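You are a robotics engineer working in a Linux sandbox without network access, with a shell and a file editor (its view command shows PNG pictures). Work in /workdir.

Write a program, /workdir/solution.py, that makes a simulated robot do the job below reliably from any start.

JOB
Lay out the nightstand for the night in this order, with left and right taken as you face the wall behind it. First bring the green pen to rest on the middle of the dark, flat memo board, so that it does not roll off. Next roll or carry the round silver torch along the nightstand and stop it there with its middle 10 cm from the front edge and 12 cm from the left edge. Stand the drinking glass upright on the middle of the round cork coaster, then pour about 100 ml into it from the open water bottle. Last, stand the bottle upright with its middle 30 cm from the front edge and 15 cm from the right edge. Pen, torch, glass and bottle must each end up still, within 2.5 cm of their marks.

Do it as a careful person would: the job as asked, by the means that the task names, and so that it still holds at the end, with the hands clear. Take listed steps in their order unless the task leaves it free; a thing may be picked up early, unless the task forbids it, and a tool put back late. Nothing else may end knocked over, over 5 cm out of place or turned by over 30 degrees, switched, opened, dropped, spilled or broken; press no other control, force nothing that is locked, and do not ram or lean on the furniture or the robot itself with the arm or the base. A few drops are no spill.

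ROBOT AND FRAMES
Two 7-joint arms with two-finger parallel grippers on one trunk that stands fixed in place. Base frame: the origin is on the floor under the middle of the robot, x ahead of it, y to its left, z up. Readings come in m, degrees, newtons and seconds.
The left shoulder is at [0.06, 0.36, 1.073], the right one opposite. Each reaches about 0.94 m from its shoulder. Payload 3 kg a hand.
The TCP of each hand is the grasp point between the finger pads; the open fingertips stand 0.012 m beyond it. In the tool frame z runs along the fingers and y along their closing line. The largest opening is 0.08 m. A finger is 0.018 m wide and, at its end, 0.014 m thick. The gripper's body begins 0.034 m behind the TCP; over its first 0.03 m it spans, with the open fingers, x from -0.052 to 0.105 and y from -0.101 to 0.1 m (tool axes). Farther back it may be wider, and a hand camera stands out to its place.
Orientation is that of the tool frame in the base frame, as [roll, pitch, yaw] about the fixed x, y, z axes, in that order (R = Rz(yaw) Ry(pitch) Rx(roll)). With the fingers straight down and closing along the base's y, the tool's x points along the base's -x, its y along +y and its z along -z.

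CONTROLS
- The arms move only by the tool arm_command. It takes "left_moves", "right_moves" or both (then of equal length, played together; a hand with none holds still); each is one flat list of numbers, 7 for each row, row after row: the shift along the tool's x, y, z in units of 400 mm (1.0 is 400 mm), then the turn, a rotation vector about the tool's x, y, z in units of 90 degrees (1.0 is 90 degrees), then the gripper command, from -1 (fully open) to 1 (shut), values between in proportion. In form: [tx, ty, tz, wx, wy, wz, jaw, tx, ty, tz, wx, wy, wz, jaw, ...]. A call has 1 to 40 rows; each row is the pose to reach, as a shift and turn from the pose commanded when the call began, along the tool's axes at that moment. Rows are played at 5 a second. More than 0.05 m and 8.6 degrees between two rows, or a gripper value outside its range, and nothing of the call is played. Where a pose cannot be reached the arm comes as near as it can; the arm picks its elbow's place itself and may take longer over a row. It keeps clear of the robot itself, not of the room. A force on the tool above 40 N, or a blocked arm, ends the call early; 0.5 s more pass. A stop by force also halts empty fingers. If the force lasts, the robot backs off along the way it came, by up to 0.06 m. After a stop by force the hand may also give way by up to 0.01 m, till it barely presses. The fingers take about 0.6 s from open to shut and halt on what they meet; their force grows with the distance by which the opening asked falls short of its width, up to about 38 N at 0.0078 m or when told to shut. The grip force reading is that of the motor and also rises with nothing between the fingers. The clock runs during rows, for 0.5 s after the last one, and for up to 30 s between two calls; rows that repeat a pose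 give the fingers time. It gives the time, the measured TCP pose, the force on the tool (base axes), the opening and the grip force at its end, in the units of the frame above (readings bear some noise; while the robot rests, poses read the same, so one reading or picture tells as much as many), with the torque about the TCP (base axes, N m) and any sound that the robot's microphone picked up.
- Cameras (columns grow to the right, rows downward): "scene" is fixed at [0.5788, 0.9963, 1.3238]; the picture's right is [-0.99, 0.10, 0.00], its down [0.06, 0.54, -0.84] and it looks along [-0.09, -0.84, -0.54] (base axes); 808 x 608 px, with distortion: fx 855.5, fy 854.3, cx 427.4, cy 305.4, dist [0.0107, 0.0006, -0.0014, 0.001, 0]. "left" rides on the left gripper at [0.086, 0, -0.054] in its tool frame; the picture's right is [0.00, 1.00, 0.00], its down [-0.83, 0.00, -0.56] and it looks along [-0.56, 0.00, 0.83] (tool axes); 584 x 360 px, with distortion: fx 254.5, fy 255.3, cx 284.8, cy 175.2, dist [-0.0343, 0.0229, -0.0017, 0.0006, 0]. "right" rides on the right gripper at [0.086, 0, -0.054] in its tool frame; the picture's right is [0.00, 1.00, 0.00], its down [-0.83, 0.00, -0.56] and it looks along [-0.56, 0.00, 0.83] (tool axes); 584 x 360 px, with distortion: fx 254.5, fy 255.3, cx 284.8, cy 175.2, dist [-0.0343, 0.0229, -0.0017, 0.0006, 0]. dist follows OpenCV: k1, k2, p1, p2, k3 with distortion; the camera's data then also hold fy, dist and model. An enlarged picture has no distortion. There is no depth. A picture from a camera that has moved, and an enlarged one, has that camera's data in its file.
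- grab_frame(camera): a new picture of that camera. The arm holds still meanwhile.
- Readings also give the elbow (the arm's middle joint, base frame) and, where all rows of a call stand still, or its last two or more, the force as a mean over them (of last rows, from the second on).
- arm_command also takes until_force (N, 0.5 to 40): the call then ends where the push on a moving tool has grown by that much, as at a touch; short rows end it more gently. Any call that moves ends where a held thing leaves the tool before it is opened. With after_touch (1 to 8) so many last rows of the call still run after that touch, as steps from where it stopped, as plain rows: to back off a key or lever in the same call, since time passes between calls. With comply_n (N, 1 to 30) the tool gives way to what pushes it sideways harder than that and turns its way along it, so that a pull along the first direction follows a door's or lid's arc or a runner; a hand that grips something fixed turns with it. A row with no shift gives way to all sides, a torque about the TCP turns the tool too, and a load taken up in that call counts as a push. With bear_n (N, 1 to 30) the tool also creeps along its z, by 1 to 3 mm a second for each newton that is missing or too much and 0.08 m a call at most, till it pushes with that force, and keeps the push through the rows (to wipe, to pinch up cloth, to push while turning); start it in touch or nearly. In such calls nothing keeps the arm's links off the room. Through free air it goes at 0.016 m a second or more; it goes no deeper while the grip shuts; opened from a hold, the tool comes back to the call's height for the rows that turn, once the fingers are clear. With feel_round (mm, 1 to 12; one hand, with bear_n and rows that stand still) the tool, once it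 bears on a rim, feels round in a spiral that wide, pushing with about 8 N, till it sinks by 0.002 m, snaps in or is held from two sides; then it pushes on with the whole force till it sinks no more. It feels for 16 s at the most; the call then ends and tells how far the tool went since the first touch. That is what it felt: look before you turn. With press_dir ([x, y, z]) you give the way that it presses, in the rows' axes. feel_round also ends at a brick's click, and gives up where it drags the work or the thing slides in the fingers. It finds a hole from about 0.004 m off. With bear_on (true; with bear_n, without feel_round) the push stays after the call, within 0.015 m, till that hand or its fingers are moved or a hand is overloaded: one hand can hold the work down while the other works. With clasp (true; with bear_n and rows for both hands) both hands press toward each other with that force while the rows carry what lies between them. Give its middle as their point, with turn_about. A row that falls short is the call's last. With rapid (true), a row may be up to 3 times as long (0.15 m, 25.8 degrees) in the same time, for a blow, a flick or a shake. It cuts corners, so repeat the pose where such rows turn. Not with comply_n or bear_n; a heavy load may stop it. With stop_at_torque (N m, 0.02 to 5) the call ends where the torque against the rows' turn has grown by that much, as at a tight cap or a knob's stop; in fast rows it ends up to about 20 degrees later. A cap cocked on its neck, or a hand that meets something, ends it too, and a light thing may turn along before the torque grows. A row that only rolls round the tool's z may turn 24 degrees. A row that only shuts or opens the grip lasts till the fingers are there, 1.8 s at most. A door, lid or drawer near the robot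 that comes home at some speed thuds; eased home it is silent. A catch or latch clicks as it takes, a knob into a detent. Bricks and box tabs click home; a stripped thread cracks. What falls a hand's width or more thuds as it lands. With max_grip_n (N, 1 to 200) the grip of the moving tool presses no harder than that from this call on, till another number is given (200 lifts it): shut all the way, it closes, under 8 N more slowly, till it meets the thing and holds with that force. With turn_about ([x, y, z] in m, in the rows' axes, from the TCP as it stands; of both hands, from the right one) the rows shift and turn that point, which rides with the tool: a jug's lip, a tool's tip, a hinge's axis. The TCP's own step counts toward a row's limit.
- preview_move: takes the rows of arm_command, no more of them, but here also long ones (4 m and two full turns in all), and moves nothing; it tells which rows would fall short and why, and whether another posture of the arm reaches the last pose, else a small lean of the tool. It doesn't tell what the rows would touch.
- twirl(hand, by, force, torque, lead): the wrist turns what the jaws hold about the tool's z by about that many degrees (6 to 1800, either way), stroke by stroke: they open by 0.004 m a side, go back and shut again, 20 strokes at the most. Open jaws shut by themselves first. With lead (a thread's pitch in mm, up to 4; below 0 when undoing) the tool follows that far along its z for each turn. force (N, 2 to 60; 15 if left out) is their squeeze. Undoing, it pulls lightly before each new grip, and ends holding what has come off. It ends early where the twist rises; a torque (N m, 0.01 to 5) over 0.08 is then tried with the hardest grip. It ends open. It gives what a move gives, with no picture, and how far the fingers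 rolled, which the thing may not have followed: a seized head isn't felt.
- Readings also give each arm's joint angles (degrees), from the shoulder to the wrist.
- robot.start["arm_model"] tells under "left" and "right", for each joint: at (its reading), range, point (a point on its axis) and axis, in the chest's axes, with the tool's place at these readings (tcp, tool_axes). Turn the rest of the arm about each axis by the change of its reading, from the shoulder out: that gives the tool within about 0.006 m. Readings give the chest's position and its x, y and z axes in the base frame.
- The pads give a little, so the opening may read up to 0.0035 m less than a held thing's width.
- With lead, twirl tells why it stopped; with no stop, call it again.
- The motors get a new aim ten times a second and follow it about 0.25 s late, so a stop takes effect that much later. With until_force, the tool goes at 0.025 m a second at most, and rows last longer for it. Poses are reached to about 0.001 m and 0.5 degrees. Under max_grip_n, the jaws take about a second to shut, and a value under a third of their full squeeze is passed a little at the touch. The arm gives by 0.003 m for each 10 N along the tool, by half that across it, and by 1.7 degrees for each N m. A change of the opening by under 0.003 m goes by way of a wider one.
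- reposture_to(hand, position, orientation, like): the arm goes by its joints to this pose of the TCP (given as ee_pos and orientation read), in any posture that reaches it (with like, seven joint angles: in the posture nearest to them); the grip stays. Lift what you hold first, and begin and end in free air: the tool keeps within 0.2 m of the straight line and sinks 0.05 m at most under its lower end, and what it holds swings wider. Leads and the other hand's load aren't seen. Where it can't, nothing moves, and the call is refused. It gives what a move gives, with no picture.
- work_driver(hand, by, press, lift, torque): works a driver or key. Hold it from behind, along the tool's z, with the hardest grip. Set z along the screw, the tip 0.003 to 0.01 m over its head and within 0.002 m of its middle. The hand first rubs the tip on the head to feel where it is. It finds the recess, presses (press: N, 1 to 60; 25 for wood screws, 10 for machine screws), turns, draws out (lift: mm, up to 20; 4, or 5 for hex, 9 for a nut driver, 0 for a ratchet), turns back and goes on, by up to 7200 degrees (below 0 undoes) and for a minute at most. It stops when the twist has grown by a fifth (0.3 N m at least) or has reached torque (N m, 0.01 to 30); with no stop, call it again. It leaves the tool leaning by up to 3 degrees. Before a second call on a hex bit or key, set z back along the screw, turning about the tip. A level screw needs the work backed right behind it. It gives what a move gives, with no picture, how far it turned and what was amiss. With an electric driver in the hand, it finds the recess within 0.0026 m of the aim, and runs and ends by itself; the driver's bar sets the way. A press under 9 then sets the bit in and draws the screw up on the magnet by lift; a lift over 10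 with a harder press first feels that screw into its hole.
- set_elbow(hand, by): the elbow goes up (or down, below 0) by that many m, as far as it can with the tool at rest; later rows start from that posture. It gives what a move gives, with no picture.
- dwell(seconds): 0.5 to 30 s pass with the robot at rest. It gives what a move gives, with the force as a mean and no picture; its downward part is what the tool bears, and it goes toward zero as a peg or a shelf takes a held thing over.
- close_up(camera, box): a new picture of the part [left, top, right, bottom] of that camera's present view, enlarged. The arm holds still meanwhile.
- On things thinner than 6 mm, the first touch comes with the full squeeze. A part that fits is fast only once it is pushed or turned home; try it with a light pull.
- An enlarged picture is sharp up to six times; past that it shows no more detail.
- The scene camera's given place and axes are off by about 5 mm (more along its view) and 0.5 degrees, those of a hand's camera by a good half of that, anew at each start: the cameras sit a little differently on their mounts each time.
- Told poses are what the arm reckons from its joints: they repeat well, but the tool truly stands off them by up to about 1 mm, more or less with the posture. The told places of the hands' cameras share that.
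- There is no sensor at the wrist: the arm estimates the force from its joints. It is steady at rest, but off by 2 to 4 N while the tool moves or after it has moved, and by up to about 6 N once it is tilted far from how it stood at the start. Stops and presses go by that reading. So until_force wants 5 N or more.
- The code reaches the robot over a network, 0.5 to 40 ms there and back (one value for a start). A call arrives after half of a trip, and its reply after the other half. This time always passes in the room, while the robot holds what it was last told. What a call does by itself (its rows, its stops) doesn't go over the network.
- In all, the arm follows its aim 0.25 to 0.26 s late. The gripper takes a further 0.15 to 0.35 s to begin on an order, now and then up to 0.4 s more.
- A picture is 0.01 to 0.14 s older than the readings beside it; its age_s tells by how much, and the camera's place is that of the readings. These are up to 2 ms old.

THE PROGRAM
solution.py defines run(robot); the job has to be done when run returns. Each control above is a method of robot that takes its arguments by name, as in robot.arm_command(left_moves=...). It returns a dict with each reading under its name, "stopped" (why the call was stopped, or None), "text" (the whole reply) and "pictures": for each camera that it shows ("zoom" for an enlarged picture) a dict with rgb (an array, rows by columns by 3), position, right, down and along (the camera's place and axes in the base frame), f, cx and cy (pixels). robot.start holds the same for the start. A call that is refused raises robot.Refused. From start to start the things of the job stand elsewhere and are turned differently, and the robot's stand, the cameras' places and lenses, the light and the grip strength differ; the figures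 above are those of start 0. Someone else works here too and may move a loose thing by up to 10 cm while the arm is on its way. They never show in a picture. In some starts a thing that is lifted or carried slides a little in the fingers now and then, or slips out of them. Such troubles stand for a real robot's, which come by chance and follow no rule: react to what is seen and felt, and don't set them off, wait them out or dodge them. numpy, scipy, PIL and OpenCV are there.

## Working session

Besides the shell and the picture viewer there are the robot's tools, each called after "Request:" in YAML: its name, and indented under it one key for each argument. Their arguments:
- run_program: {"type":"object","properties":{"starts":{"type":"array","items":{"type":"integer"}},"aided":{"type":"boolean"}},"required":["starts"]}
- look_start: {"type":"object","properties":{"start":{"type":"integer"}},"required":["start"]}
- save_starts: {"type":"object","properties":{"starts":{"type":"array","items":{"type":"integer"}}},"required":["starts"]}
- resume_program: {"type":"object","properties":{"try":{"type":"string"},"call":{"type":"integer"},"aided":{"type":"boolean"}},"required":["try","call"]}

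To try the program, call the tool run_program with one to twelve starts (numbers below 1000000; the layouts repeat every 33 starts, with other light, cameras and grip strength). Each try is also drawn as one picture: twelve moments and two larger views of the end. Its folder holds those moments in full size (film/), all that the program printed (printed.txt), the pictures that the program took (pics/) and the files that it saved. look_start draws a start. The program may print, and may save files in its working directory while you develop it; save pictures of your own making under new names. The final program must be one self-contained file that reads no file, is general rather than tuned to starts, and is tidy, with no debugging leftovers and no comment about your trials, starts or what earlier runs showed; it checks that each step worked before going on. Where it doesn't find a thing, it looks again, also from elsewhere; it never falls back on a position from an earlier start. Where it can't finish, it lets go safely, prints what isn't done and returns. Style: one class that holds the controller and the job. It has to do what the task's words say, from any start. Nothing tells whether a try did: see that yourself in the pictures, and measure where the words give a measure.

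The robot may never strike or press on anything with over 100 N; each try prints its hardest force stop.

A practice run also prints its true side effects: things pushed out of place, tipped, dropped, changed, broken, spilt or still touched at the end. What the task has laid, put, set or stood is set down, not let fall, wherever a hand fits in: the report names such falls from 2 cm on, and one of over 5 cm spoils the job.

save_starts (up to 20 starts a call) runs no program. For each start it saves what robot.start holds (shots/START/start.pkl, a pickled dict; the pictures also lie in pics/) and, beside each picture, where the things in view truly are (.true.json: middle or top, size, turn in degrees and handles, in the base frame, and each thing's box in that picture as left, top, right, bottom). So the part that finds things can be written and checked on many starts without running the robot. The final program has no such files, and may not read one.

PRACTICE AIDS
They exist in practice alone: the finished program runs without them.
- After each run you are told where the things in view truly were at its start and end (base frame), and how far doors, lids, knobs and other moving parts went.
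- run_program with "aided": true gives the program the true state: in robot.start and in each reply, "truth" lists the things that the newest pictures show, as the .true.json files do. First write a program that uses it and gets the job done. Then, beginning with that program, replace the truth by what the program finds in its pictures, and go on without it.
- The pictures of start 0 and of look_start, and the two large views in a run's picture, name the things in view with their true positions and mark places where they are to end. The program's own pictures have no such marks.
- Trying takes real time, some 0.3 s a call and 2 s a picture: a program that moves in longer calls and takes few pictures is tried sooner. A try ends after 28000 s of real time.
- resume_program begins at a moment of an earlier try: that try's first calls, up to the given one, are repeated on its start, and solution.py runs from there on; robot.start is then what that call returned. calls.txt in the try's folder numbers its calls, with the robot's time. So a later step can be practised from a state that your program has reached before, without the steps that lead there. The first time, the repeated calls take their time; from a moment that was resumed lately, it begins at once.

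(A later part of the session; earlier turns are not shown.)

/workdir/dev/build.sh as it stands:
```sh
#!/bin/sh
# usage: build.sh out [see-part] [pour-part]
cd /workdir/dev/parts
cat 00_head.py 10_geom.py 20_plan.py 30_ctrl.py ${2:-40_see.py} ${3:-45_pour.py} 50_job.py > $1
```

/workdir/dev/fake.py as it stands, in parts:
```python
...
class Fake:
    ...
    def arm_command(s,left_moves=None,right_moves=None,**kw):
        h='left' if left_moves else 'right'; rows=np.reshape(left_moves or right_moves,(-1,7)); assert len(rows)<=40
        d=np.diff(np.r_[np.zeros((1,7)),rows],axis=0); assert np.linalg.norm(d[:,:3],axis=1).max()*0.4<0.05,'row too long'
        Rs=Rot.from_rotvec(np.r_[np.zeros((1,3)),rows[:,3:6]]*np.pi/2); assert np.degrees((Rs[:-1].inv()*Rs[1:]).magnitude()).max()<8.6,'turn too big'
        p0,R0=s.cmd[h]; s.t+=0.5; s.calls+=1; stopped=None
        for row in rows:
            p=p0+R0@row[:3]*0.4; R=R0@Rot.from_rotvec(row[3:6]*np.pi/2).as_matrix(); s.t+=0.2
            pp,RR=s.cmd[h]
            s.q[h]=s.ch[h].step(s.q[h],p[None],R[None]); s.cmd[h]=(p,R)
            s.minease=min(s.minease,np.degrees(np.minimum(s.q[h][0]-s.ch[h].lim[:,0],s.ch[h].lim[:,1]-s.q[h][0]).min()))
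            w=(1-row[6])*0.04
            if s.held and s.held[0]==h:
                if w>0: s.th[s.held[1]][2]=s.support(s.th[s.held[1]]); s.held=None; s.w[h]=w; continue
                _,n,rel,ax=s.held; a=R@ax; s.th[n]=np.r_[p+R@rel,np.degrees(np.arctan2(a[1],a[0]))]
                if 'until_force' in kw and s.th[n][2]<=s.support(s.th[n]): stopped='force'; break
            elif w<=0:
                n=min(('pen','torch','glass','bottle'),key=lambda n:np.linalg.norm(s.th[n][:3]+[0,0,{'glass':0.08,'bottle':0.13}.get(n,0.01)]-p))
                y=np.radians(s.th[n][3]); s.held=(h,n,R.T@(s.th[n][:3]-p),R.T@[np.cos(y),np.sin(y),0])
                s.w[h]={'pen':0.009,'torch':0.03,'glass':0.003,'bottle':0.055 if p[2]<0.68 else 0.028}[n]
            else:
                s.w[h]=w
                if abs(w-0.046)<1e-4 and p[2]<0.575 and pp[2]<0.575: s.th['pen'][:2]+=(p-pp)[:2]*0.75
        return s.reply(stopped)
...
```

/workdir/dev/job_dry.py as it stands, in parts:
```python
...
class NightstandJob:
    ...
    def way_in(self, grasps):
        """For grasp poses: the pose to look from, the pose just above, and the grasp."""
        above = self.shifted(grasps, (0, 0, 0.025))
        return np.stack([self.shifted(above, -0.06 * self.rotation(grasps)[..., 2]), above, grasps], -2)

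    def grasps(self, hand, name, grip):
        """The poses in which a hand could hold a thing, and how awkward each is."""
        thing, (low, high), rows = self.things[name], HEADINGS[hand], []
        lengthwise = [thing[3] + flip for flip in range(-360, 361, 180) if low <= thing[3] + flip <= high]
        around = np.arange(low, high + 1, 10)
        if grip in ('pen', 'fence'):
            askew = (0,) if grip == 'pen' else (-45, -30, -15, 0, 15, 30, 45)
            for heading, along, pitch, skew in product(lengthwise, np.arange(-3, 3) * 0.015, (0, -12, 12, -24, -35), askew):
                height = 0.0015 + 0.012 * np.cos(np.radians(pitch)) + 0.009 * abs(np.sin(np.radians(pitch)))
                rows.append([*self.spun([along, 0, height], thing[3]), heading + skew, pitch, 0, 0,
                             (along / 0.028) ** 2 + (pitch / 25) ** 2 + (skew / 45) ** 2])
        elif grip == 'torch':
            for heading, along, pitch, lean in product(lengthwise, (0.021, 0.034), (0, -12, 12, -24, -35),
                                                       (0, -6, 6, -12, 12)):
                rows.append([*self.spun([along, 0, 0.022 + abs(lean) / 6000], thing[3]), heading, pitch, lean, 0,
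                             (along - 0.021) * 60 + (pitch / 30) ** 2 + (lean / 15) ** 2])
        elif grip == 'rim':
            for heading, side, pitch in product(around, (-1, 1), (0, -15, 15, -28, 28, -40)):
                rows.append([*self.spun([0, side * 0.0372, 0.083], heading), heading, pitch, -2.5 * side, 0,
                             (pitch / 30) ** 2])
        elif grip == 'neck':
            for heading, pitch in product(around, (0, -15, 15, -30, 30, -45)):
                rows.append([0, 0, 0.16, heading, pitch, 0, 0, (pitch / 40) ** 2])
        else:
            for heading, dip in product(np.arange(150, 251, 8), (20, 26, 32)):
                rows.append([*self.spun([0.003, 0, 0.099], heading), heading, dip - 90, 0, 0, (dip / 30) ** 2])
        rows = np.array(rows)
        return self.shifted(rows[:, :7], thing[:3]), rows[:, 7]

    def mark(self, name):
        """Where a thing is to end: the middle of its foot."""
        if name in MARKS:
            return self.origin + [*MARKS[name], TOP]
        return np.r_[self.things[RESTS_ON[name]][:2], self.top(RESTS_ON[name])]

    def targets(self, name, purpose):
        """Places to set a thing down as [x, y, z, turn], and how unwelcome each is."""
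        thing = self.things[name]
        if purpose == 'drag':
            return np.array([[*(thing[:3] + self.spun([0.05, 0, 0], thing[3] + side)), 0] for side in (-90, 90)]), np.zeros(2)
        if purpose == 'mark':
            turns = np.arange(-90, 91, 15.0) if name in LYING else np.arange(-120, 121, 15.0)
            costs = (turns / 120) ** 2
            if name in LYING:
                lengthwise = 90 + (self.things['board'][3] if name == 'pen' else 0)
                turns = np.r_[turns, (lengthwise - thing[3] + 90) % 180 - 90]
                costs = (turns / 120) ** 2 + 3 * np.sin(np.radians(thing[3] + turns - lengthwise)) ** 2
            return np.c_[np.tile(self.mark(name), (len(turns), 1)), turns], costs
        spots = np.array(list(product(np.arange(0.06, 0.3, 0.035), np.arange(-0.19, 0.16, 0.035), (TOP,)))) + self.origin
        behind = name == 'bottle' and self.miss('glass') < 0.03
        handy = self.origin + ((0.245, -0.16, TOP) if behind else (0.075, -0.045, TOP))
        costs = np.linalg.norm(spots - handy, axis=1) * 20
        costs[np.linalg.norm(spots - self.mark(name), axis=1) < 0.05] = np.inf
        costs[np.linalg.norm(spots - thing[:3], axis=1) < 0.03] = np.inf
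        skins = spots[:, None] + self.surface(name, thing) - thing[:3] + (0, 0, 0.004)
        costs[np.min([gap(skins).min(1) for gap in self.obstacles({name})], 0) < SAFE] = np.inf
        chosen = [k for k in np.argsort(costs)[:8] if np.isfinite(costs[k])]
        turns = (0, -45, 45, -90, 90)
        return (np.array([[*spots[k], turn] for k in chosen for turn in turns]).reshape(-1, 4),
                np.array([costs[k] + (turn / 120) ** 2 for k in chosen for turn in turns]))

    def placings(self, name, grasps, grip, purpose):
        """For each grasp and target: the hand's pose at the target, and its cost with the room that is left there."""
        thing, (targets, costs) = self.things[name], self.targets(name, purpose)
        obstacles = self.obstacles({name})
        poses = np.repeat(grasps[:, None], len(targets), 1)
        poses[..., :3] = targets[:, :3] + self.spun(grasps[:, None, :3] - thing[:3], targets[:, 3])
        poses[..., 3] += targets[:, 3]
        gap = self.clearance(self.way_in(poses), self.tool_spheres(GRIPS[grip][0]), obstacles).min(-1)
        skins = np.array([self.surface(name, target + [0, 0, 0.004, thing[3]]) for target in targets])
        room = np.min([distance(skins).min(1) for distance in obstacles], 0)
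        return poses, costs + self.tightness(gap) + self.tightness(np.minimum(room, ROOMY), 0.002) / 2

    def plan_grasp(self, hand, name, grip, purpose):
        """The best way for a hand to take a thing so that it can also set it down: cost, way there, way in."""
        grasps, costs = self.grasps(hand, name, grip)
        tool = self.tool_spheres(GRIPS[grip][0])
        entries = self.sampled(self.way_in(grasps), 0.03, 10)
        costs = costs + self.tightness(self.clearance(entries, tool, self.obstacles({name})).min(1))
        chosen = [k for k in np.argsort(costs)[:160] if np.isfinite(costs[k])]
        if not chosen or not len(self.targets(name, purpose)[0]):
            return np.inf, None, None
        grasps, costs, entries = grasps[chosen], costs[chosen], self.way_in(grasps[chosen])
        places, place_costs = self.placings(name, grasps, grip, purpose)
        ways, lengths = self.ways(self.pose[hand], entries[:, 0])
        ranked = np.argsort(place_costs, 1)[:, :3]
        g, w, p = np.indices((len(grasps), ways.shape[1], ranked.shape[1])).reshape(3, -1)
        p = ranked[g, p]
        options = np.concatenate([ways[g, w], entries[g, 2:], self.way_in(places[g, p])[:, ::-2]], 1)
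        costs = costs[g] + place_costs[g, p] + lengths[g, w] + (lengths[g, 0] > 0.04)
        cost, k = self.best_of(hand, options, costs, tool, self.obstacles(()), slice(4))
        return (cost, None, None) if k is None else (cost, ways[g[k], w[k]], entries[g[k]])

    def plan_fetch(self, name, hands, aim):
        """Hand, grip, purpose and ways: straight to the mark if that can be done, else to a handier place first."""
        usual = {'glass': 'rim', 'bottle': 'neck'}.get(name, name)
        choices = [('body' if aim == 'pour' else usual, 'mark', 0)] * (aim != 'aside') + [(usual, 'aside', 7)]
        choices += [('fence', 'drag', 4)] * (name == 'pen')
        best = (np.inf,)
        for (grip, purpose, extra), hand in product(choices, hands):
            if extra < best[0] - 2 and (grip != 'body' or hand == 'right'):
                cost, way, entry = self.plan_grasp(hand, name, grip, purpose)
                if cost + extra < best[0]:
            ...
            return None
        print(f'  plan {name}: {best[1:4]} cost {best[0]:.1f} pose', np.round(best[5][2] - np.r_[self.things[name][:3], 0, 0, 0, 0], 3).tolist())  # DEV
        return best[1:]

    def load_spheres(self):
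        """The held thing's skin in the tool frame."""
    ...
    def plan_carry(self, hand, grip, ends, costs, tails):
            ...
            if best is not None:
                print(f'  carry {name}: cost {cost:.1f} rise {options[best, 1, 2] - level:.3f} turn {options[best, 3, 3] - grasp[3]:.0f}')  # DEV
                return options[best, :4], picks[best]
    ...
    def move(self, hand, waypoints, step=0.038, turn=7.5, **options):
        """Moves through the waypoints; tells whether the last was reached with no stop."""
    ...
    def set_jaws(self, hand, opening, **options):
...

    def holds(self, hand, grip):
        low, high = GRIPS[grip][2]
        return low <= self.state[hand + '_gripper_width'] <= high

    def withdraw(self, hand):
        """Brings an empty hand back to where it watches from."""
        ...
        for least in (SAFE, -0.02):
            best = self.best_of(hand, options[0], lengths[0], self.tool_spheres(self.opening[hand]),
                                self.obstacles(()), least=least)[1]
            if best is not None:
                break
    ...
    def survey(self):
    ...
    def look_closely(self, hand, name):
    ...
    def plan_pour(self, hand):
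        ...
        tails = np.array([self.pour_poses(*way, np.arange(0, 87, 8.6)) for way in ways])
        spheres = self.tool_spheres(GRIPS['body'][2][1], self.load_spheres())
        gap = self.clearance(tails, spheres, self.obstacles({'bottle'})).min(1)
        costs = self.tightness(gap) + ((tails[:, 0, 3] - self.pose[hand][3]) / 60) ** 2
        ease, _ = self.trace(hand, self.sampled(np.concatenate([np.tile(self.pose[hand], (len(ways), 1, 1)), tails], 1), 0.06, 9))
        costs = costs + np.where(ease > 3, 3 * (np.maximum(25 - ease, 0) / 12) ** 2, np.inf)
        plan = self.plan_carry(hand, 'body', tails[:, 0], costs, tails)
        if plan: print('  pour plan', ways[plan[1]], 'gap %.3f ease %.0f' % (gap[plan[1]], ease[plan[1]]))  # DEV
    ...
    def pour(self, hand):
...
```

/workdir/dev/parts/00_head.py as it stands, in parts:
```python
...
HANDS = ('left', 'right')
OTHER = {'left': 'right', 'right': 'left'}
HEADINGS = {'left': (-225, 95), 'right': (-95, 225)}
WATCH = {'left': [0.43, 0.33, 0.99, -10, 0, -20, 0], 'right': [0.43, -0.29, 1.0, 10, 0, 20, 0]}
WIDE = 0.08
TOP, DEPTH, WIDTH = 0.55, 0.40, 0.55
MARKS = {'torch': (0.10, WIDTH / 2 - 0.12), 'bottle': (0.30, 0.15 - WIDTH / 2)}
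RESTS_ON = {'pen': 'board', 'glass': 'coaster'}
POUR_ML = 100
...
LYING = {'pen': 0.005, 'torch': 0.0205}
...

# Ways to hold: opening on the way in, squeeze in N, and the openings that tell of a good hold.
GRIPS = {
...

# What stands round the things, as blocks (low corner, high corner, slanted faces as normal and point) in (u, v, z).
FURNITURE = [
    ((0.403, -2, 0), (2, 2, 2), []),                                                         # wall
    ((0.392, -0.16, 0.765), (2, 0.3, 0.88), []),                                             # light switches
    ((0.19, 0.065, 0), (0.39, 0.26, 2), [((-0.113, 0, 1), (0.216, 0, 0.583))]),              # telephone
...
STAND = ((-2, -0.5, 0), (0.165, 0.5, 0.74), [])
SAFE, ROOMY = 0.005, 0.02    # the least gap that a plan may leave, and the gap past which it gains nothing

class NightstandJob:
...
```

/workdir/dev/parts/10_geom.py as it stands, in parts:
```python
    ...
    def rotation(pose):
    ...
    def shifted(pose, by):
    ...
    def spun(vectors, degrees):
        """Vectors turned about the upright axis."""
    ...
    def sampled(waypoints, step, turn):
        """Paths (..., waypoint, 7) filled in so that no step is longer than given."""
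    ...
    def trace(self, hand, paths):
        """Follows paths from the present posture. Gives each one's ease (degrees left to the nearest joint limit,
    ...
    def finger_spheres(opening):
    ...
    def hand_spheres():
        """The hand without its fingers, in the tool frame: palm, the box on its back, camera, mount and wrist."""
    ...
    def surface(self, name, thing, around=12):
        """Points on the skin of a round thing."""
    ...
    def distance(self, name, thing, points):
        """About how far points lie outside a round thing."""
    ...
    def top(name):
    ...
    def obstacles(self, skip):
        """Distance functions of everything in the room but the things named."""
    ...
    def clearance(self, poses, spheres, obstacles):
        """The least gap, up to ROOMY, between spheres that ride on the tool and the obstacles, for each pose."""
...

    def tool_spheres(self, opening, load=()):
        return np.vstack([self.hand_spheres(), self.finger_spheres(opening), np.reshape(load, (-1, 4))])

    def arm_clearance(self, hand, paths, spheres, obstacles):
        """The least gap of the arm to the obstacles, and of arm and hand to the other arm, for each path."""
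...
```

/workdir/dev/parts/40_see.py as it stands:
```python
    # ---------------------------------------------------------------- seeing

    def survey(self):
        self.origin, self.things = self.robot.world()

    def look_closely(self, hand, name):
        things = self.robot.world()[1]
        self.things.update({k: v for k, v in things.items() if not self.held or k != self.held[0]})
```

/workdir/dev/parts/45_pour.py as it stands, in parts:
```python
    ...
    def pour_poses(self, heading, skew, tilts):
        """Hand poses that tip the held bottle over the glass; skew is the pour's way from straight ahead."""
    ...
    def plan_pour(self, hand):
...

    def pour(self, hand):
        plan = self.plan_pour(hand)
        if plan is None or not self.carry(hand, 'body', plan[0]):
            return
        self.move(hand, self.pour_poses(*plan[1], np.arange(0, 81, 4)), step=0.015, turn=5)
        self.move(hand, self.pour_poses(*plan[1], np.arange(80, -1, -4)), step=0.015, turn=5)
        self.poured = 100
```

```bash
cd /workdir/dev/parts; python3 - <<'E'
def sub(f,a,b):
    s=open(f).read(); assert s.count(a)==1,(f,a,s.count(a)); open(f,'w').write(s.replace(a,b))
s=open('00_head.py').read()
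i=s.index('# Ways to hold'); j=s.index('# What stands round')
s=s[:i]+'''# Kinds of hold: the squeeze in N, and the least and greatest opening that tell of a good one.
HOLDS = {'pen': (25, 0.005, 0.0135), 'torch': (40, 0.024, 0.036), 'rim': (40, 0.0004, 0.009),
         'neck': (40, 0.02, 0.033), 'body': (40, 0.049, 0.059)}
# Grips to try on each thing: kind, opening on the way in, and how unwelcome it is. A fence drags and does not hold.
GRIPS = {
    'pen': (('pen', 0.026, 0), ('pen', 0.018, 1.5), ('fence', 0.033, 3), ('fence', 0.044, 3)),
    'torch': (('torch', 0.052, 0), ('torch', 0.042, 1.5)),
    'glass': (('rim', 0.026, 0),),
    'bottle': (('neck', 0.056, 0), ('body', WIDE, 1)),
}

'''+s[j:]
s=s.replace("((0.403, -2, 0), (2, 2, 2), []),  ","((0.408, -2, 0), (2, 2, 2), []),  ").replace("((0.392, -0.16, 0.765)","((0.397, -0.16, 0.765)")
s=s.replace("SAFE, ROOMY = 0.005, 0.02 ","SAFE, ROOMY = 0.002, 0.02 ")
open('00_head.py','w').write(s)
sub('10_geom.py','''    def tool_spheres(self, opening, load=()):
        return np.vstack([self.hand_spheres(), self.finger_spheres(opening), np.reshape(load, (-1, 4))])
''','''    def tool_spheres(self, opening):
        return np.vstack([self.hand_spheres(), self.finger_spheres(opening)])

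    def eased_obstacles(self, name):
        """The obstacles to a thing itself: what it already stands close to counts as farther off."""
        skin = self.surface(name, self.things[name]) + (0, 0, 0.004)
        return [lambda p, gap=gap, ease=max(0.013 - gap(skin).min(), 0): gap(p) + ease for gap in self.obstacles({name})]
''')
E
cat > 20_plan.py <<'E'
    # ---------------------------------------------------------------- planning

    @staticmethod
    def tightness(gap, least=SAFE):
        return np.where(gap < least, np.inf, 12 * (1 - np.minimum(gap, ROOMY) / ROOMY) ** 3)

    def best_of(self, hand, options, costs, bodies, checked=slice(None), least=SAFE):
        """Of ways given by waypoints, the cheapest that the arm can follow and whose checked part leaves room for
        the bodies (each its spheres and their obstacles). Gives its cost and its index, or None for that."""
        def room(poses):
            return np.min([self.clearance(poses, *body).min(1) for body in bodies], 0)

        best, order = (np.inf, None), np.flatnonzero(np.isfinite(costs))
        if not len(order):
            return best
        bounds = np.full(len(costs), np.inf)
        bounds[order] = costs[order] + self.tightness(room(options[order][:, checked]), least)
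        order = np.argsort(bounds)[:min(np.isfinite(bounds).sum(), 1200)]
        for batch in (order[k:k + 60] for k in range(0, len(order), 60)):
            if bounds[batch[0]] >= best[0] - 0.1:
                break
            gap = room(self.sampled(options[batch][:, checked], 0.012, 6))
            fine = costs[batch] + self.tightness(gap, least) < best[0]
            if not fine.any():
                continue
            batch, paths = batch[fine], self.sampled(options[batch[fine]], 0.06, 12)
            ease, arm = self.trace(hand, paths)
            gap = np.minimum(gap[fine], self.arm_clearance(hand, paths, arm, bodies[0][1]))
            scores = costs[batch] + self.tightness(gap, least) + self.strain(ease)
            if scores.min() < best[0]:
                best = scores.min(), batch[scores.argmin()]
        return best

    @staticmethod
    def strain(ease):
        return np.where(ease < 3, np.inf, 3 * (np.maximum(15 - ease, 0) / 12) ** 2)

    def ways(self, start, ends):
        """A few ways of the empty hand from a pose to each of some poses, straight or through free air, and their lengths."""
        start, ends = np.broadcast_arrays(start, ends)
        options = [np.stack([start, start, ends, ends], 1)]
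        for height, keep in ((0.82, 1), (0.86, 0), (0.86, 0.6)):
            vias = np.stack([start, ends], 1)
            vias[..., 0] = np.minimum(vias[..., 0], self.origin[0] + (0.25 if keep == 1 else 0.15))
            vias[..., 2] = np.maximum(vias[..., 2], height)
            vias[..., 4:] *= keep
            options.append(np.concatenate([start[:, None], vias, ends[:, None]], 1))
        options = np.stack(options, 1)
        steps = np.diff(options, axis=2)
        lengths = np.maximum(np.linalg.norm(steps[..., :3], axis=-1), np.linalg.norm(steps[..., 3:], axis=-1) / 200)
        return options, lengths.sum(2)

    def way_in(self, grasps):
        """For grasp poses: the pose to look from, the pose just above, and the grasp."""
        above = self.shifted(grasps, (0, 0, 0.025))
        return np.stack([self.shifted(above, -0.06 * self.rotation(grasps)[..., 2]), above, grasps], -2)

    def grasps(self, hand, name, grip):
        """The poses in which a hand could hold a thing, and how awkward each is."""
        thing, (low, high), (kind, opening), rows = self.things[name], HEADINGS[hand], grip, []
        lengthwise = [thing[3] + flip for flip in range(-360, 361, 180) if low <= thing[3] + flip <= high]
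        around = np.arange(low, high + 1, 10)
        if kind in ('pen', 'fence'):
            askew = (0,) if kind == 'pen' else (-15, 15, -30, 30) if opening < 0.04 else (-45, 45)
            for heading, along, pitch, lean, skew in product(lengthwise, np.arange(-3, 3) * 0.015, (0, -12, 12, -24, -35),
                                                             (0, -4, 4), askew):
                tilt, bank = np.radians([abs(pitch), abs(lean)])
                height = 0.0015 + 0.012 * np.cos(tilt) + 0.009 * np.sin(tilt) + (opening / 2 + 0.014) * np.sin(bank)
                rows.append([*self.spun([along, 0, height], thing[3]), heading + skew, pitch, lean, 0,
                             (along / 0.03) ** 2 + (pitch / 25) ** 2 + (lean / 3.5) ** 2 + (skew / 45) ** 2])
        elif kind == 'torch':
            for heading, along, pitch, lean in product(lengthwise, (0.021, 0.034), (0, -12, 12, -24, -35),
                                                       (0, -6, 6, -12, 12)):
                rows.append([*self.spun([along, 0, 0.022 + abs(lean) / 6000], thing[3]), heading, pitch, lean, 0,
                             (along - 0.021) * 60 + (pitch / 30) ** 2 + (lean / 15) ** 2])
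        elif kind == 'rim':
            for heading, side, pitch in product(around, (-1, 1), (0, -15, 15, -28, 28, -38, 38)):
                rows.append([*self.spun([0, side * 0.0372, 0.083], heading), heading, pitch, -2.5 * side, 0,
                             (pitch / 28) ** 2])
        elif kind == 'neck':
            for heading, pitch in product(around, (0, -15, 15, -30, 30, -45, 42)):
                rows.append([0, 0, 0.16, heading, pitch, 0, 0, (pitch / 40) ** 2])
        else:
            for heading, dip in product(np.arange(138, 241, 6) * (1 if hand == 'right' else -1), (20, 26, 32)):
                rows.append([*self.spun([0.003, 0, 0.099], heading), heading, dip - 90, 0, 0, (dip / 30) ** 2])
        rows = np.array(rows)
        return self.shifted(rows[:, :7], thing[:3]), rows[:, 7]

    def mark(self, name):
        """Where a thing is to end: the middle of its foot."""
        if name in MARKS:
            return self.origin + [*MARKS[name], TOP]
        return np.r_[self.things[RESTS_ON[name]][:2], self.top(RESTS_ON[name])]

    def targets(self, name, purpose):
        """Places to set a thing down as [x, y, z, turn], and how unwelcome each is."""
        thing = self.things[name]
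        if purpose == 'mark':
            turns = np.arange(-120, 121, 15.0)
            costs = (turns / 120) ** 2
            if name in LYING:
                lengthwise = 90 + (self.things['board'][3] if name == 'pen' else 0)
                turns = np.clip(turns[2:-2] + (lengthwise - thing[3] + 90) % 180 - 90, -135, 135)
                costs = (turns / 120) ** 2 + 3 * np.sin(np.radians(thing[3] + turns - lengthwise)) ** 2
            return np.c_[np.tile(self.mark(name), (len(turns), 1)), turns], costs
        behind = name == 'bottle' and self.miss('glass') < 0.03
        handy = self.origin + ((0.24, -0.15, TOP) if behind else (0.075, -0.045, TOP))
        if purpose == 'drag':
            spots = thing[:3] + self.spun(np.outer((-0.085, -0.06, -0.035, 0.035, 0.06, 0.085), (0, 1, 0)), thing[3])
            turns, costs = (0,), np.abs(spots - handy)[:, 0] * 40
            costs[spots[:, 0] < self.origin[0] + 0.06] = np.inf
        else:
            spots = self.origin + list(product(np.arange(0.06, 0.33, 0.03), np.arange(-0.18, 0.19, 0.03), (TOP,)))
            turns, costs = (0, -45, 45, -90, 90), np.linalg.norm(spots - handy, axis=1) * 20
            costs[np.linalg.norm(spots - self.mark(name), axis=1) < 0.05] = np.inf
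            costs[np.linalg.norm(spots - thing[:3], axis=1) < 0.05] = np.inf
        skins = spots[:, None] + self.surface(name, thing) - thing[:3] + (0, 0, 0.004)
        costs = costs + self.tightness(np.min([gap(skins).min(1) for gap in self.eased_obstacles(name)], 0), 0.008)
        chosen = [k for k in np.argsort(costs)[:8] if np.isfinite(costs[k])]
        return (np.array([[*spots[k], turn] for k in chosen for turn in turns]).reshape(-1, 4),
                np.array([costs[k] + (turn / 120) ** 2 for k in chosen for turn in turns]))

    def placings(self, name, grasps, grip, purpose):
        """For each grasp and target: the hand's pose at the target, and its cost with the room that is left there."""
        thing, (targets, costs) = self.things[name], self.targets(name, purpose)
        poses = np.repeat(grasps[:, None], len(targets), 1)
        poses[..., :3] = targets[:, :3] + self.spun(grasps[:, None, :3] - thing[:3], targets[:, 3])
        poses[..., 3] += targets[:, 3]
        gap = self.clearance(self.way_in(poses), self.tool_spheres(grip[1]), self.obstacles({name})).min(-1)
        skins = np.array([self.surface(name, target + [0, 0, 0.004, thing[3]]) for target in targets])
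        room = np.min([distance(skins).min(1) for distance in self.eased_obstacles(name)], 0)
        return poses, costs + self.tightness(gap) + self.tightness(room) / 2

    def plan_grasp(self, hand, name, grip, purpose):
        """The best way for a hand to take a thing so that it can also set it down: cost, way there, way in."""
        grasps, costs = self.grasps(hand, name, grip)
        tool, entries = self.tool_spheres(grip[1]), self.sampled(self.way_in(grasps), 0.03, 10)
        costs = costs + self.tightness(self.clearance(entries, tool, self.obstacles({name})).min(1))
        chosen = [k for k in np.argsort(costs)[:160] if np.isfinite(costs[k])]
        if not chosen or not len(self.targets(name, purpose)[0]):
            return np.inf, None, None
        grasps, costs, entries = grasps[chosen], costs[chosen], self.way_in(grasps[chosen])
        places, place_costs = self.placings(name, grasps, grip, purpose)
        ways, lengths = self.ways(self.pose[hand], entries[:, 0])
        ranked = np.argsort(place_costs, 1)[:, :4]
        g, w, p = np.indices((len(grasps), ways.shape[1], ranked.shape[1])).reshape(3, -1)
        p = ranked[g, p]
        options = np.concatenate([ways[g, w], entries[g, 2:], self.way_in(places[g, p])[:, ::-2]], 1)
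        costs = costs[g] + place_costs[g, p] + lengths[g, w] + (lengths[g, 0] > 0.04)
        cost, k = self.best_of(hand, options, costs, [(tool, self.obstacles(()))], slice(4))
        return (cost, None, None) if k is None else (cost, ways[g[k], w[k]], entries[g[k]])

    def plan_fetch(self, name, hands, aim):
        """Hand, grip, purpose and ways: straight to the mark if that goes well, else to a handier place first."""
        choices = []
        for (kind, opening, extra), hand in product(GRIPS[name], hands):
            if aim == 'mark' or aim == 'pour' and (kind, hand) == ('body', 'right'):
                choices.append((extra, hand, (kind, opening), 'drag' if kind == 'fence' else 'mark'))
            if kind != 'fence':
                choices.append((extra + 6, hand, (kind, opening), 'aside'))
        best = (np.inf,)
        for extra, hand, grip, purpose in sorted(choices):
            if extra < best[0] - 2:
                cost, way, entry = self.plan_grasp(hand, name, grip, purpose)
                if cost + extra < best[0]:
                    best = cost + extra, hand, grip, purpose, way, entry
        if len(best) > 1: print(f'  plan {name}: {best[1:4]} cost {best[0]:.1f} pose', np.round(best[5][2] - np.r_[self.things[name][:3], 0, 0, 0, 0], 3).tolist())  # DEV
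        return best[1:]

    def loaded_bodies(self, hand):
        """The hand and the thing that it holds, each as spheres in the tool frame with what they must keep off."""
        name, grasp = self.held
        skin = (self.surface(name, self.things[name]) - grasp[:3]) @ self.rotation(grasp)
        return [(self.tool_spheres(self.state[hand + '_gripper_width']), self.obstacles({name})),
                (np.c_[skin, np.zeros(len(skin))], self.eased_obstacles(name))]

    def plan_carry(self, hand, ends, costs, tails):
        """A low and roomy way of the held thing to above one of the end poses, from which its tail can follow."""
        name, grasp = self.held
        start, level = self.pose[hand], grasp[2] - self.things[name][2] + self.top('board')
        grid = np.array(list(product(np.arange(0.04, 0.37, 0.04), np.arange(-0.2, 0.21, 0.04), (0,))))
        grid += self.origin + start[:3] * (1, 1, 0) - self.foot(hand)[:3] * (1, 1, 0)
        options, prices, picks = [], [], []
        for k, rise in product(np.argsort(costs)[:4], (0.011, 0.026, 0.045, 0.075, 0.11)):
            first, last = start.copy(), ends[k].copy()
            first[2] = last[2] = level + rise
            places = np.r_[[first[:3], (first + last)[:3] / 2, last[:3]], grid + (0, 0, level + rise)]
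            out, back = (np.linalg.norm(places - end[:3], axis=1) for end in (first, last))
            for n in np.flatnonzero(out + back < out[2] + 0.14):
                for share in (0, 1) if n in (0, 2) else (out[n] / (out[n] + back[n] + 1e-6),):
                    options.append([start, first, np.r_[places[n], (first + share * (last - first))[3:]], last, *tails[k]])
                    prices.append(costs[k] + 80 * rise + 6 * (out[n] + back[n]) + 0.2 * (n != 1))
                    picks.append(k)
        options = np.array(options)
        for least in (SAFE, -0.004):
            cost, best = self.best_of(hand, options, np.array(prices), self.loaded_bodies(hand), slice(1, 4), least)
            if best is not None:
                print(f'  carry {name}: cost {cost:.1f} rise {options[best, 1, 2] - level:.3f} turn {options[best, 3, 3] - grasp[3]:.0f}')  # DEV
                return options[best, :4], picks[best]
        return None

    def foot(self, hand):
        """Where the held thing is now, while the hand has only been turned about the upright."""
        name, grasp = self.held
        turn = self.pose[hand][3] - grasp[3]
        return np.r_[self.pose[hand][:3] + self.spun(self.things[name][:3] - grasp[:3], turn), self.things[name][3] + turn]

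E
python3 - <<'E'
def sub(f,a,b):
    s=open(f).read(); assert s.count(a)==1,(f,a,s.count(a)); open(f,'w').write(s.replace(a,b))
sub('30_ctrl.py','''    def holds(self, hand, grip):
        low, high = GRIPS[grip][2]
''','''    def holds(self, hand, kind):
        _, low, high = HOLDS[kind]
''')
sub('30_ctrl.py','''            best = self.best_of(hand, options[0], lengths[0], self.tool_spheres(self.opening[hand]),
                                self.obstacles(()), least=least)[1]
''','''            bodies = [(self.tool_spheres(self.opening[hand]), self.obstacles(()))]
            best = self.best_of(hand, options[0], lengths[0], bodies, least=least)[1]
''')
sub('45_pour.py','''        spheres = self.tool_spheres(GRIPS['body'][2][1], self.load_spheres())
        gap = self.clearance(tails, spheres, self.obstacles({'bottle'})).min(1)
''','''        gap = np.min([self.clearance(tails, spheres, self.obstacles({'bottle'})).min(1) for spheres, _ in self.loaded_bodies(hand)], 0)
''')
sub('45_pour.py',"np.where(ease > 3, 3 * (np.maximum(25 - ease, 0) / 12) ** 2, np.inf)","self.strain(ease - 5)")
sub('45_pour.py',"self.plan_carry(hand, 'body', tails[:, 0], costs, tails)","self.plan_carry(hand, tails[:, 0], costs, tails)")
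E
cat > 50_job.py <<'E'
    # ---------------------------------------------------------------- the job

    def miss(self, name):
        return np.linalg.norm((self.things[name][:3] - self.mark(name))[:2])

    def reach(self, name, aim):
        """Brings a hand before a thing, looking again until thing and plan agree."""
        plan = self.plan_fetch(name, HANDS, aim)
        if not plan:
            return None
        hand = plan[0]
        for _ in range(4):
            self.opening[hand] = WIDE
            if not self.move(hand, plan[3]):
                break
            self.look_closely(hand, name)
            plan = self.plan_fetch(name, [hand], aim)
            if not plan:
                break
            change = np.abs(plan[4][0] - self.pose[hand])
            if change[:3].max() < 0.02 and change[3:].max() < 13:
                return plan
        self.withdraw(hand)
        return None

    def go_in(self, hand, opening, entry):
        """Goes down round a thing with the fingers open; tells whether nothing was in the way."""
        self.move(hand, entry[0])
        self.set_jaws(hand, opening)
        return self.move(hand, entry[1], step=0.015) and self.move(hand, entry[2], step=0.005, until_force=8)

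    def take(self, hand, name, kind):
        self.set_jaws(hand, 0, max_grip_n=HOLDS[kind][0])
        print('  grip', name, self.state[hand + '_gripper_width'], self.state[hand + '_grasp_force'])  # DEV
        if self.holds(hand, kind):
            self.held = name, self.pose[hand]
        return self.held is not None

    def let_go(self, hand, opening):
        self.set_jaws(hand, opening)
        self.held = None
        self.move(hand, self.way_in(self.pose[hand])[1::-1], step=0.012)

    def set_down(self, hand, place):
        """Lowers the held thing until it touches; tells whether it did so about where it should."""
        for _ in range(3):
            self.move(hand, self.shifted(place, (0, 0, -0.004)), step=0.002, until_force=6)
            if self.pose[hand][2] < place[2] + 0.004:
                return True
        return False

    def carry(self, hand, kind, way):
        return self.move(hand, way[1], step=0.005) and self.move(hand, way[2:], step=0.014, turn=5) and self.holds(hand, kind)

    def deliver(self, hand, grip, purpose):
        """Carries the held thing to its target, looks whether that is still there, and sets it down."""
        name, grasp = self.held
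        place = grasp
        for _ in range(4):
            places, costs = self.placings(name, grasp[None], grip, purpose)
            plan = self.plan_carry(hand, places[0], costs[0], self.way_in(places[0])[:, ::-2])
            if plan is None:
                break
            place = places[0, plan[1]]
            if not self.carry(hand, grip[0], plan[0]):
                break
            mark = self.mark(name)
            self.look_closely(hand, RESTS_ON.get(name, name))
            if np.linalg.norm(self.mark(name) - mark) < 0.004:
                break
        if self.holds(hand, grip[0]):
            self.set_down(hand, np.r_[self.pose[hand][:2], place[2], self.pose[hand][3:]])
        self.things[name] = self.foot(hand)

    def handle(self, name, aim):
        """One go at a thing: fetch it, pour from it if that is due, set it down and clear the hand."""
        plan = self.reach(name, aim)
        if not plan:
            return False
        hand, grip, purpose, _, entry = plan
        if self.go_in(hand, grip[1], entry):
            if purpose == 'drag':
                places, costs = self.placings(name, entry[2:], grip, purpose)
                self.move(hand, places[0, costs.argmin()], step=0.004, until_force=10)
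            elif self.take(hand, name, grip[0]):
                if (aim, purpose) == ('pour', 'mark'):
                    self.pour(hand)
                self.deliver(hand, grip, purpose)
        self.let_go(hand, grip[1])
        self.withdraw(hand)
        return True

    def next_step(self):
        for name in ('pen', 'torch', 'glass'):
            if self.miss(name) > 0.012:
                return name
        if self.poured < POUR_ML - 15:
            return 'pour'
        return 'bottle' if self.miss('bottle') > 0.012 else None

    def run(self):
        for hand in HANDS:
            self.move(hand, WATCH[hand])
        for _ in range(12):
            self.survey()
            step = self.next_step()
            print(f"t={self.state['time_s']:.0f} next: {step}")
            if step is None:
                return
            name, aim = ('bottle', 'pour') if step == 'pour' else (step, 'mark')
            if not self.handle(name, aim):
                others = [other for other in ('torch', 'glass', 'bottle') if other != name and self.miss(other) > 0.012]
                if not others or not self.handle(min(others, key=lambda other: np.linalg.norm(self.things[other][:2] - self.things[name][:2])), 'aside'):
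                    return


def run(robot):
    NightstandJob(robot).run()
E
cd ..; sed -i "s/if abs(w-0.046)<1e-4 and/if (abs(w-0.044)<1e-4 or abs(w-0.033)<1e-4) and/; s/\*0.75/*0.9/" fake.py
cat > digest.py <<'E'
import sys,re
out='';last=None
for l in sys.stdin:
    l=l.strip()
    if l.startswith('==='): out='%2s'%l.split()[-1]; last=None
    elif l.startswith('plan'):
        m=re.match(r"plan (\w+): (\(.*\)) cost ([\d.]+) pose (.*)",l); p=eval(m[4]); h,g,pu=eval(m[2])
        last=f" | {m[1][:3]} {h[0].upper()} {g[0] if m[1]=='bottle' else ''}{'n' if g[1] in(0.018,0.042) else ''}{' '+pu if pu!='mark' else ''} {m[3]} h{p[3]:.0f} p{p[4]:.0f}"
    elif l.startswith(('grip','home')) and last: out+=last; last=None
    elif l.startswith('carry'):
        m=re.match(r"carry \w+: cost ([\d.]+) rise ([\d.]+)",l); out+=f" c{float(m[1]):.0f}"+(f"^{float(m[2])*1000:.0f}" if m[2]!='0.011' else '')
    elif l.startswith('pour plan'): out+=' P'+re.sub(r'np.int64|[() ]','',l[9:]).replace('gap0.0','g').replace('ease','e')
    elif l.startswith('END'): print(re.sub(' +',' ',out)[:330],'>',' '.join(l.split()[2:7]))
    elif 'Error' in l or 'File' in l: print(l)
E
cat > dry.sh <<'E'
cd /workdir/dev; ./build.sh /workdir/dev/job_dry.py 40_see.py ${POUR:-45_pour.py}; export OMP_NUM_THREADS=1 OPENBLAS_NUM_THREADS=1
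a=(); b=(); i=0; for n in "$@"; do if [ $((i%2)) = 0 ]; then a+=($n); else b+=($n); fi; i=$((i+1)); done
python3 fake.py ${a[@]} > d1.txt 2>&1 & python3 fake.py ${b[@]} > d2.txt 2>&1; wait
cat d1.txt d2.txt | python3 digest.py | sort -n
E
bash dry.sh $(seq 0 32)
```

```text
 0 | pen R 0.2 h90 p0 c3 | tor L 0.7 h-90 p0 c3 | gla R 0.0 h-55 p0 c2 | bot R body 5.9 h186 p-64 c7^26 P150,65g10e17 c5^26 > None sim 113 cpu 6
 1 | pen L 0.7 h-90 p0 c3 | tor R 0.7 h90 p0 c2 | gla L 0.0 h35 p0 c2 | bot R body 3.4 h174 p-64 c8^26 P174,50g10e27 c4^26 > None sim 111 cpu 6
 2 | pen L 4.8 h-90 p-12 c4^26 | tor L 0.7 h-90 p0 c2 | gla R 0.0 h-65 p0 c2 | bot R body 2.6 h180 p-58 c6^26 P174,50g10e23 c4^26 > None sim 115 cpu 10
 3 | pen L n 5.8 h-90 p0 c4 | tor R 0.7 h90 p0 c3 | gla R 4.0 h-25 p28 c5 | bot R body 4.6 h168 p-58 c6^26 P174,50g10e20 c4^26 > None sim 115 cpu 9
 4 | pen L 1.0 h-90 p0 c4 | tor L 0.7 h-90 p0 c3 | gla L 0.0 h45 p0 c2 | bot L neck aside 6.6 h-5 p30 c2 | bot R body 3.4 h186 p-58 c5^26 P186,65g10e15 c4^26 > None sim 132 cpu 7
 5 | pen L 0.8 h-90 p0 c3 | tor L 0.7 h-90 p0 c2 | gla L 0.3 h-75 p15 c2 | bot L neck aside 6.5 h-5 p15 c2 | bot R body 2.9 h138 p-58 c4 P174,50g10e18 c3 > None sim 132 cpu 9
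 6 | pen L 1.8 h-90 p0 c4 | tor L 0.7 h-90 p0 c2 | gla R 0.1 h-35 p0 c2 | bot R body 4.7 h168 p-58 c7^26 P162,50g10e20 c4^26 > None sim 113 cpu 7
 7 | pen L 1.0 h-90 p-12 c4 | tor L 1.0 h-90 p0 c4 | gla R 6.6 h25 p38 c4 | bot L neck aside 6.6 h-5 p30 c2 | bot R body 3.7 h138 p-58 c5^26 P162,50g10e19 c5^26 > None sim 137 cpu 8
 8 | pen L 0.0 h-90 p0 c2 | tor R 1.0 h90 p-12 c3 | gla R 7.9 h-35 p28 c8 | bot R body 2.7 h156 p-58 c6^26 P150,65g10e15 c4^26 > None sim 116 cpu 6
 9 | pen L 1.3 h-90 p0 c5^26 | tor L 0.7 h-90 p0 c2 | gla L 0.3 h25 p15 c2 | bot L neck aside 6.6 h-15 p30 c2 | bot R body 3.0 h138 p-58 c5^26 P174,50g09e18 c4^26 > None sim 136 cpu 12
10 | pen R 2.2 h90 p12 c5 | tor R 0.7 h90 p0 c2 | gla R 0.0 h-55 p0 c2 | bot R body 2.2 h162 p-58 c6^26 P174,35g10e27 c4^26 > None sim 113 cpu 7
11 | pen R 2.1 h90 p0 c4 | tor L 0.7 h-90 p0 c2 | gla R 0.3 h25 p15 c2 | bot L neck aside 7.2 h-5 p30 c2 | bot R body 5.9 h144 p-58 c5^26 P174,50g10e27 c2 > None sim 132 cpu 8
12 | pen R 0.2 h90 p0 c3 | tor R 0.8 h90 p0 c3 | gla R 0.0 h-65 p0 c2 | bot R body 2.6 h174 p-58 c6^26 P162,50g10e18 c4^26 > None sim 112 cpu 8
13 | pen L 0.4 h-90 p12 c3 | tor L 0.7 h-90 p0 c3 | gla R 0.3 h35 p15 c2 | bot L neck aside 7.1 h-5 p42 c2 | bot R body 2.9 h138 p-58 c5^26 P162,50g10e21 c4^26 > None sim 135 cpu 6
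14 | pen L 0.0 h-90 p0 c3 | tor L 0.7 h-90 p0 c2 | gla R 15.4 h35 p28 c10 | bot L neck aside 6.1 h-5 p15 c2 | bot R body 2.1 h138 p-58 c6^26 P162,20g10e24 c4^26 > None sim 139 cpu 8
15 | pen R 1.9 h90 p0 c2 | tor L 0.7 h-90 p0 c1 | gla R 0.0 h-65 p0 c2 | bot R body 2.2 h162 p-58 c6^26 P162,65g10e22 c3^26 > None sim 106 cpu 8
16 | pen R 0.2 h90 p0 c4 | tor L 0.7 h-90 p0 c4 | gla L 0.3 h15 p15 c2 | bot L neck aside 6.3 h-5 p15 c2 | bot R body 3.0 h138 p-58 c5^26 P162,50g10e20 c4^26 > None sim 137 cpu 9
17 | pen L 0.6 h-90 p0 c3 | tor L 0.7 h90 p0 c2 | gla L 0.0 h65 p0 c2 | bot L neck aside 6.0 h-25 p0 c2 | bot R body 2.9 h138 p-58 c4 P150,20g10e22 c4 > None sim 134 cpu 8
18 | pen L n 9.9 h-90 p0 c6^45 | tor L 0.7 h-90 p0 c2 | gla L 0.0 h35 p0 c2 | bot L neck aside 8.4 h-5 p42 c3 | bot R body 3.5 h186 p-58 c4^26 P186,65g10e16 c4^26 > None sim 136 cpu 11
19 | pen L 1.8 h-90 p-12 c6 | tor L 1.0 h-90 p0 c4 | gla L 0.0 h-55 p0 c3^26 | bot L neck aside 6.2 h-25 p0 c2 | bot R body 2.9 h138 p-58 c5^26 P162,65g10e23 c4^26 > None sim 138 cpu 9
20 | pen L 0.2 h-90 p0 c4 | tor R 1.0 h90 p-12 c4 | gla R 1.0 h-35 p28 c2 | bot R body 5.2 h168 p-58 c4 | bot R body 3.1 h156 p-58 c8^26 P150,65g10e10 c5^26 > None sim 144 cpu 7
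21 | pen L n 6.7 h-90 p-12 c5 | tor L 0.7 h90 p0 c1 | gla R 0.0 h-45 p0 c2 | bot R neck aside 7.3 h15 p30 c2 | bot R body 2.9 h138 p-58 c5^26 P174,50g10e18 c4^26 > None sim 134 cpu 22
22 | tor L aside 6.4 h-90 p0 c2 | tor L aside 6.9 h-90 p0 c2 | tor L aside 6.4 h-90 p0 c2 | tor L aside 6.9 h-90 p0 c2 | tor L aside 6.4 h-90 p0 c2 | tor L aside 6.9 h-90 p0 c2 | tor L aside 6.4 h-90 p0 c2 | tor L aside 6.9 h-90 p0 c2 | tor L aside 6.4 h-90 p0 c2 | tor L aside 6.9 h-90 p0 c2 | tor L aside 6.4 h-90 p0 c2 | tor L  > pen sim 248 cpu 24
23 | pen R n 4.1 h90 p0 c6^45 | tor L 0.7 h-90 p0 c2 | gla R 0.0 h-35 p0 c2 | bot R body 4.0 h168 p-58 c7^26 P162,50g10e25 c4^26 > None sim 114 cpu 14
24 | pen R n 10.7 h90 p0 c5 | tor R 0.7 h90 p0 c3 | gla R 0.0 h-65 p0 c2 | bot L neck aside 6.6 h-15 p30 c2 | bot R body 5.4 h138 p-58 c6^26 P150,65g10e11 c7^26 > None sim 136 cpu 15
25 | pen L 0.0 h-90 p0 c3 | tor R 0.7 h90 p0 c3 | gla L 1.0 h-25 p28 c3 > pour sim 77 cpu 5
26 | pen L drag 7.0 h-135 p-12 | pen L 3.1 h-90 p0 c5 | tor R 0.7 h90 p0 c1 | gla L 0.3 h-75 p15 c2 | bot R body 2.8 h156 p-58 c6^26 P162,65g10e22 c4^26 > None sim 130 cpu 9
27 | pen R 2.9 h90 p0 c3 | tor R 0.8 h90 p0 c3 | gla R 1.4 h25 p28 c2 | bot L neck aside 6.9 h-5 p30 c2 | bot R body 3.0 h138 p-58 c5^26 P162,50g10e21 c4^26 > None sim 137 cpu 9
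28 | pen L 0.5 h-90 p12 c2 | tor R 0.8 h90 p0 c3 | bot R neck aside 7.0 h-5 p30 c3 | gla L 3.8 h-5 p28 c4 | bot R body 2.3 h156 p-58 c3 P150,35g10e30 c4^26 > None sim 135 cpu 6
29 | pen R 3.7 h90 p0 c4 | tor L 0.7 h-90 p0 c2 | gla R 0.3 h-35 p15 c2 | bot R body 4.0 h168 p-58 c7^26 P162,50g10e29 c4^26 > None sim 113 cpu 7
30 | pen R 1.0 h90 p12 c4 | tor R 0.7 h90 p0 c2 | gla R 0.0 h-65 p0 c2 | bot R body 5.9 h144 p-58 c6^26 P162,50g10e21 c4^26 > None sim 111 cpu 11
31 | pen L drag 10.5 h-120 p-12 | pen R 1.8 h90 p0 c4 | tor L 0.7 h-90 p0 c2 | gla L 0.0 h-105 p0 c2 | bot R body 2.2 h162 p-58 c6^26 P162,65g10e22 c3^26 > None sim 136 cpu 9
32 | pen L drag 8.3 h45 p0 | pen R 1.9 h90 p0 c5 | tor R 0.7 h90 p0 c2 | gla R 0.0 h-65 p0 c2 | bot R body 6.1 h156 p-58 c6^26 P162,65g10e27 c4^26 > None sim 128 cpu 10
```

```bash
cd /workdir/dev/parts; cat > 41_aided.py <<'E'
    # ---------------------------------------------------------------- seeing (aided stand-in)

    def absorb(self, reply):
        NM = {'pen': 'pen', 'torch': 'torch', 'memo board': 'board', 'coaster': 'coaster', 'tumbler': 'glass', 'water bottle': 'bottle'}
        for t in reply.get('truth') or []:
            p = t.get('centre', t.get('top'))
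            if t['name'] == 'nightstand top':
                self.origin = np.array([p[0] - 0.2, p[1] - 0.0014, 0])
            name = NM.get(t['name'])
            if name and not (self.held and self.held[0] == name):
                yaw = {'pen': t['yaw'] + 180, 'torch': t['yaw'] + 180, 'board': t['yaw']}.get(name, 0)
                new = np.array([p[0], p[1], max(t['foot_top_z'][0], TOP), (yaw + 180) % 360 - 180.])
                old = self.things.get(name)
                if old is not None and (np.linalg.norm(new[:3] - old[:3]) > 0.004 or t.get('tilt')):
                    print('  MOVED', name, np.round(new - old, 3).tolist(), 'tilt', t.get('tilt'))
                self.things[name] = new

    def snap(self, camera, tag, box=None):
        import pickle
        reply = self.robot.grab_frame(camera=camera) if box is None else self.robot.close_up(camera=camera, box=[int(b) for b in box])
        pic = reply['pictures'][camera if box is None else 'zoom']
        self.count = getattr(self, 'count', 0) + 1
        state = {k: v for k, v in self.state.items() if k not in ('pictures', 'text', 'truth', 'arm_model')}
        pickle.dump(dict(pic=pic, truth=reply.get('truth'), camera=camera, tag=tag, state=state, held=self.held, pose=dict(self.pose),
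                         things={k: v.copy() for k, v in self.things.items()}, origin=self.origin, box=box), open(f'p{self.count:03d}_{tag}_{camera}.pkl', 'wb'))
        self.absorb(reply)
        return pic

    def box_round(self, pic, point, size):
        d = point - pic['position']
        z = d @ pic['along']
        u, v, h = pic['cx'] + pic['f'] * (d @ pic['right']) / z, pic['cy'] + pic['f'] * (d @ pic['down']) / z, pic['f'] * size / z
        H, W = pic['rgb'].shape[:2]
        return [max(u - h, 0), max(v - h, 0), min(u + h, W), min(v + h, H)]

    def survey(self):
        self.absorb(self.robot.start) if not self.things else None
        for hand in HANDS:
            self.snap(hand, 'survey')

    def look_closely(self, hand, name):
        self.snap(hand, ('over_' if self.held else 'near_') + name)
        if self.held:
            self.snap(OTHER[hand], 'side_' + name)

E
python3 - <<'E'
s=open('45_pour.py').read()
i=s.index('    def pour(self, hand):')
s=s[:i]+'''    def pour(self, hand):
        plan = self.plan_pour(hand)
        if plan is None or not self.carry(hand, 'body', plan[0]):
            return
        glass = self.things['glass'][:3] + (0, 0, 0.05)
        far = self.snap('left', 'pourfar')
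        self.snap('left', 'pourfar0', self.box_round(far, glass, 0.08))
        self.move('left', [[*WATCH['left'][:3], -80, 0, 0, 0], [glass[0] - 0.07, glass[1] + 0.22, 0.77, -80, 0, 0, 0]])
        near = self.snap('left', 'pournear')
        scene = self.snap('scene', 'pourscene')
        tilt = 0
        for goal in (50, 62, 68, 72, 76, 80):
            self.move(hand, self.pour_poses(*plan[1], np.linspace(tilt, goal, 2 + (goal - tilt) // 4)[1:]), step=0.01, turn=4 if goal < 60 else 1)
            tilt = goal
            self.state = self.robot.dwell(seconds=2)
            print('  tilt', tilt, self.state['right_mean force'], self.state['right_torque'], self.state['right_gripper_width'], self.state['text'].split('sound')[-1][:60] if 'sound' in self.state['text'] else '')
            self.snap('left', f'pour{tilt}', self.box_round(near, glass + (0, 0, 0.02), 0.08))
        self.snap('right', 'pourown')
        self.snap('scene', 'pourscenez', self.box_round(scene, glass, 0.15))
        self.move(hand, self.pour_poses(*plan[1], np.arange(80, -1, -4)), step=0.015, turn=5)
        self.snap('left', 'pourend', self.box_round(near, glass + (0, 0, 0.02), 0.08))
        self.snap('left', 'pourendfull')
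        self.move('left', [[*WATCH['left'][:3], -80, 0, 0, 0], WATCH['left']])
        self.snap('left', 'pourfar1', self.box_round(far, glass, 0.08))
        self.poured = 100

'''
open('46_pourtest.py','w').write(s)
E
cd ..; ./build.sh /workdir/solution.py 41_aided.py 46_pourtest.py; python3 -c "import ast;ast.parse(open('/workdir/solution.py').read())"
```

```text
(no output)
```

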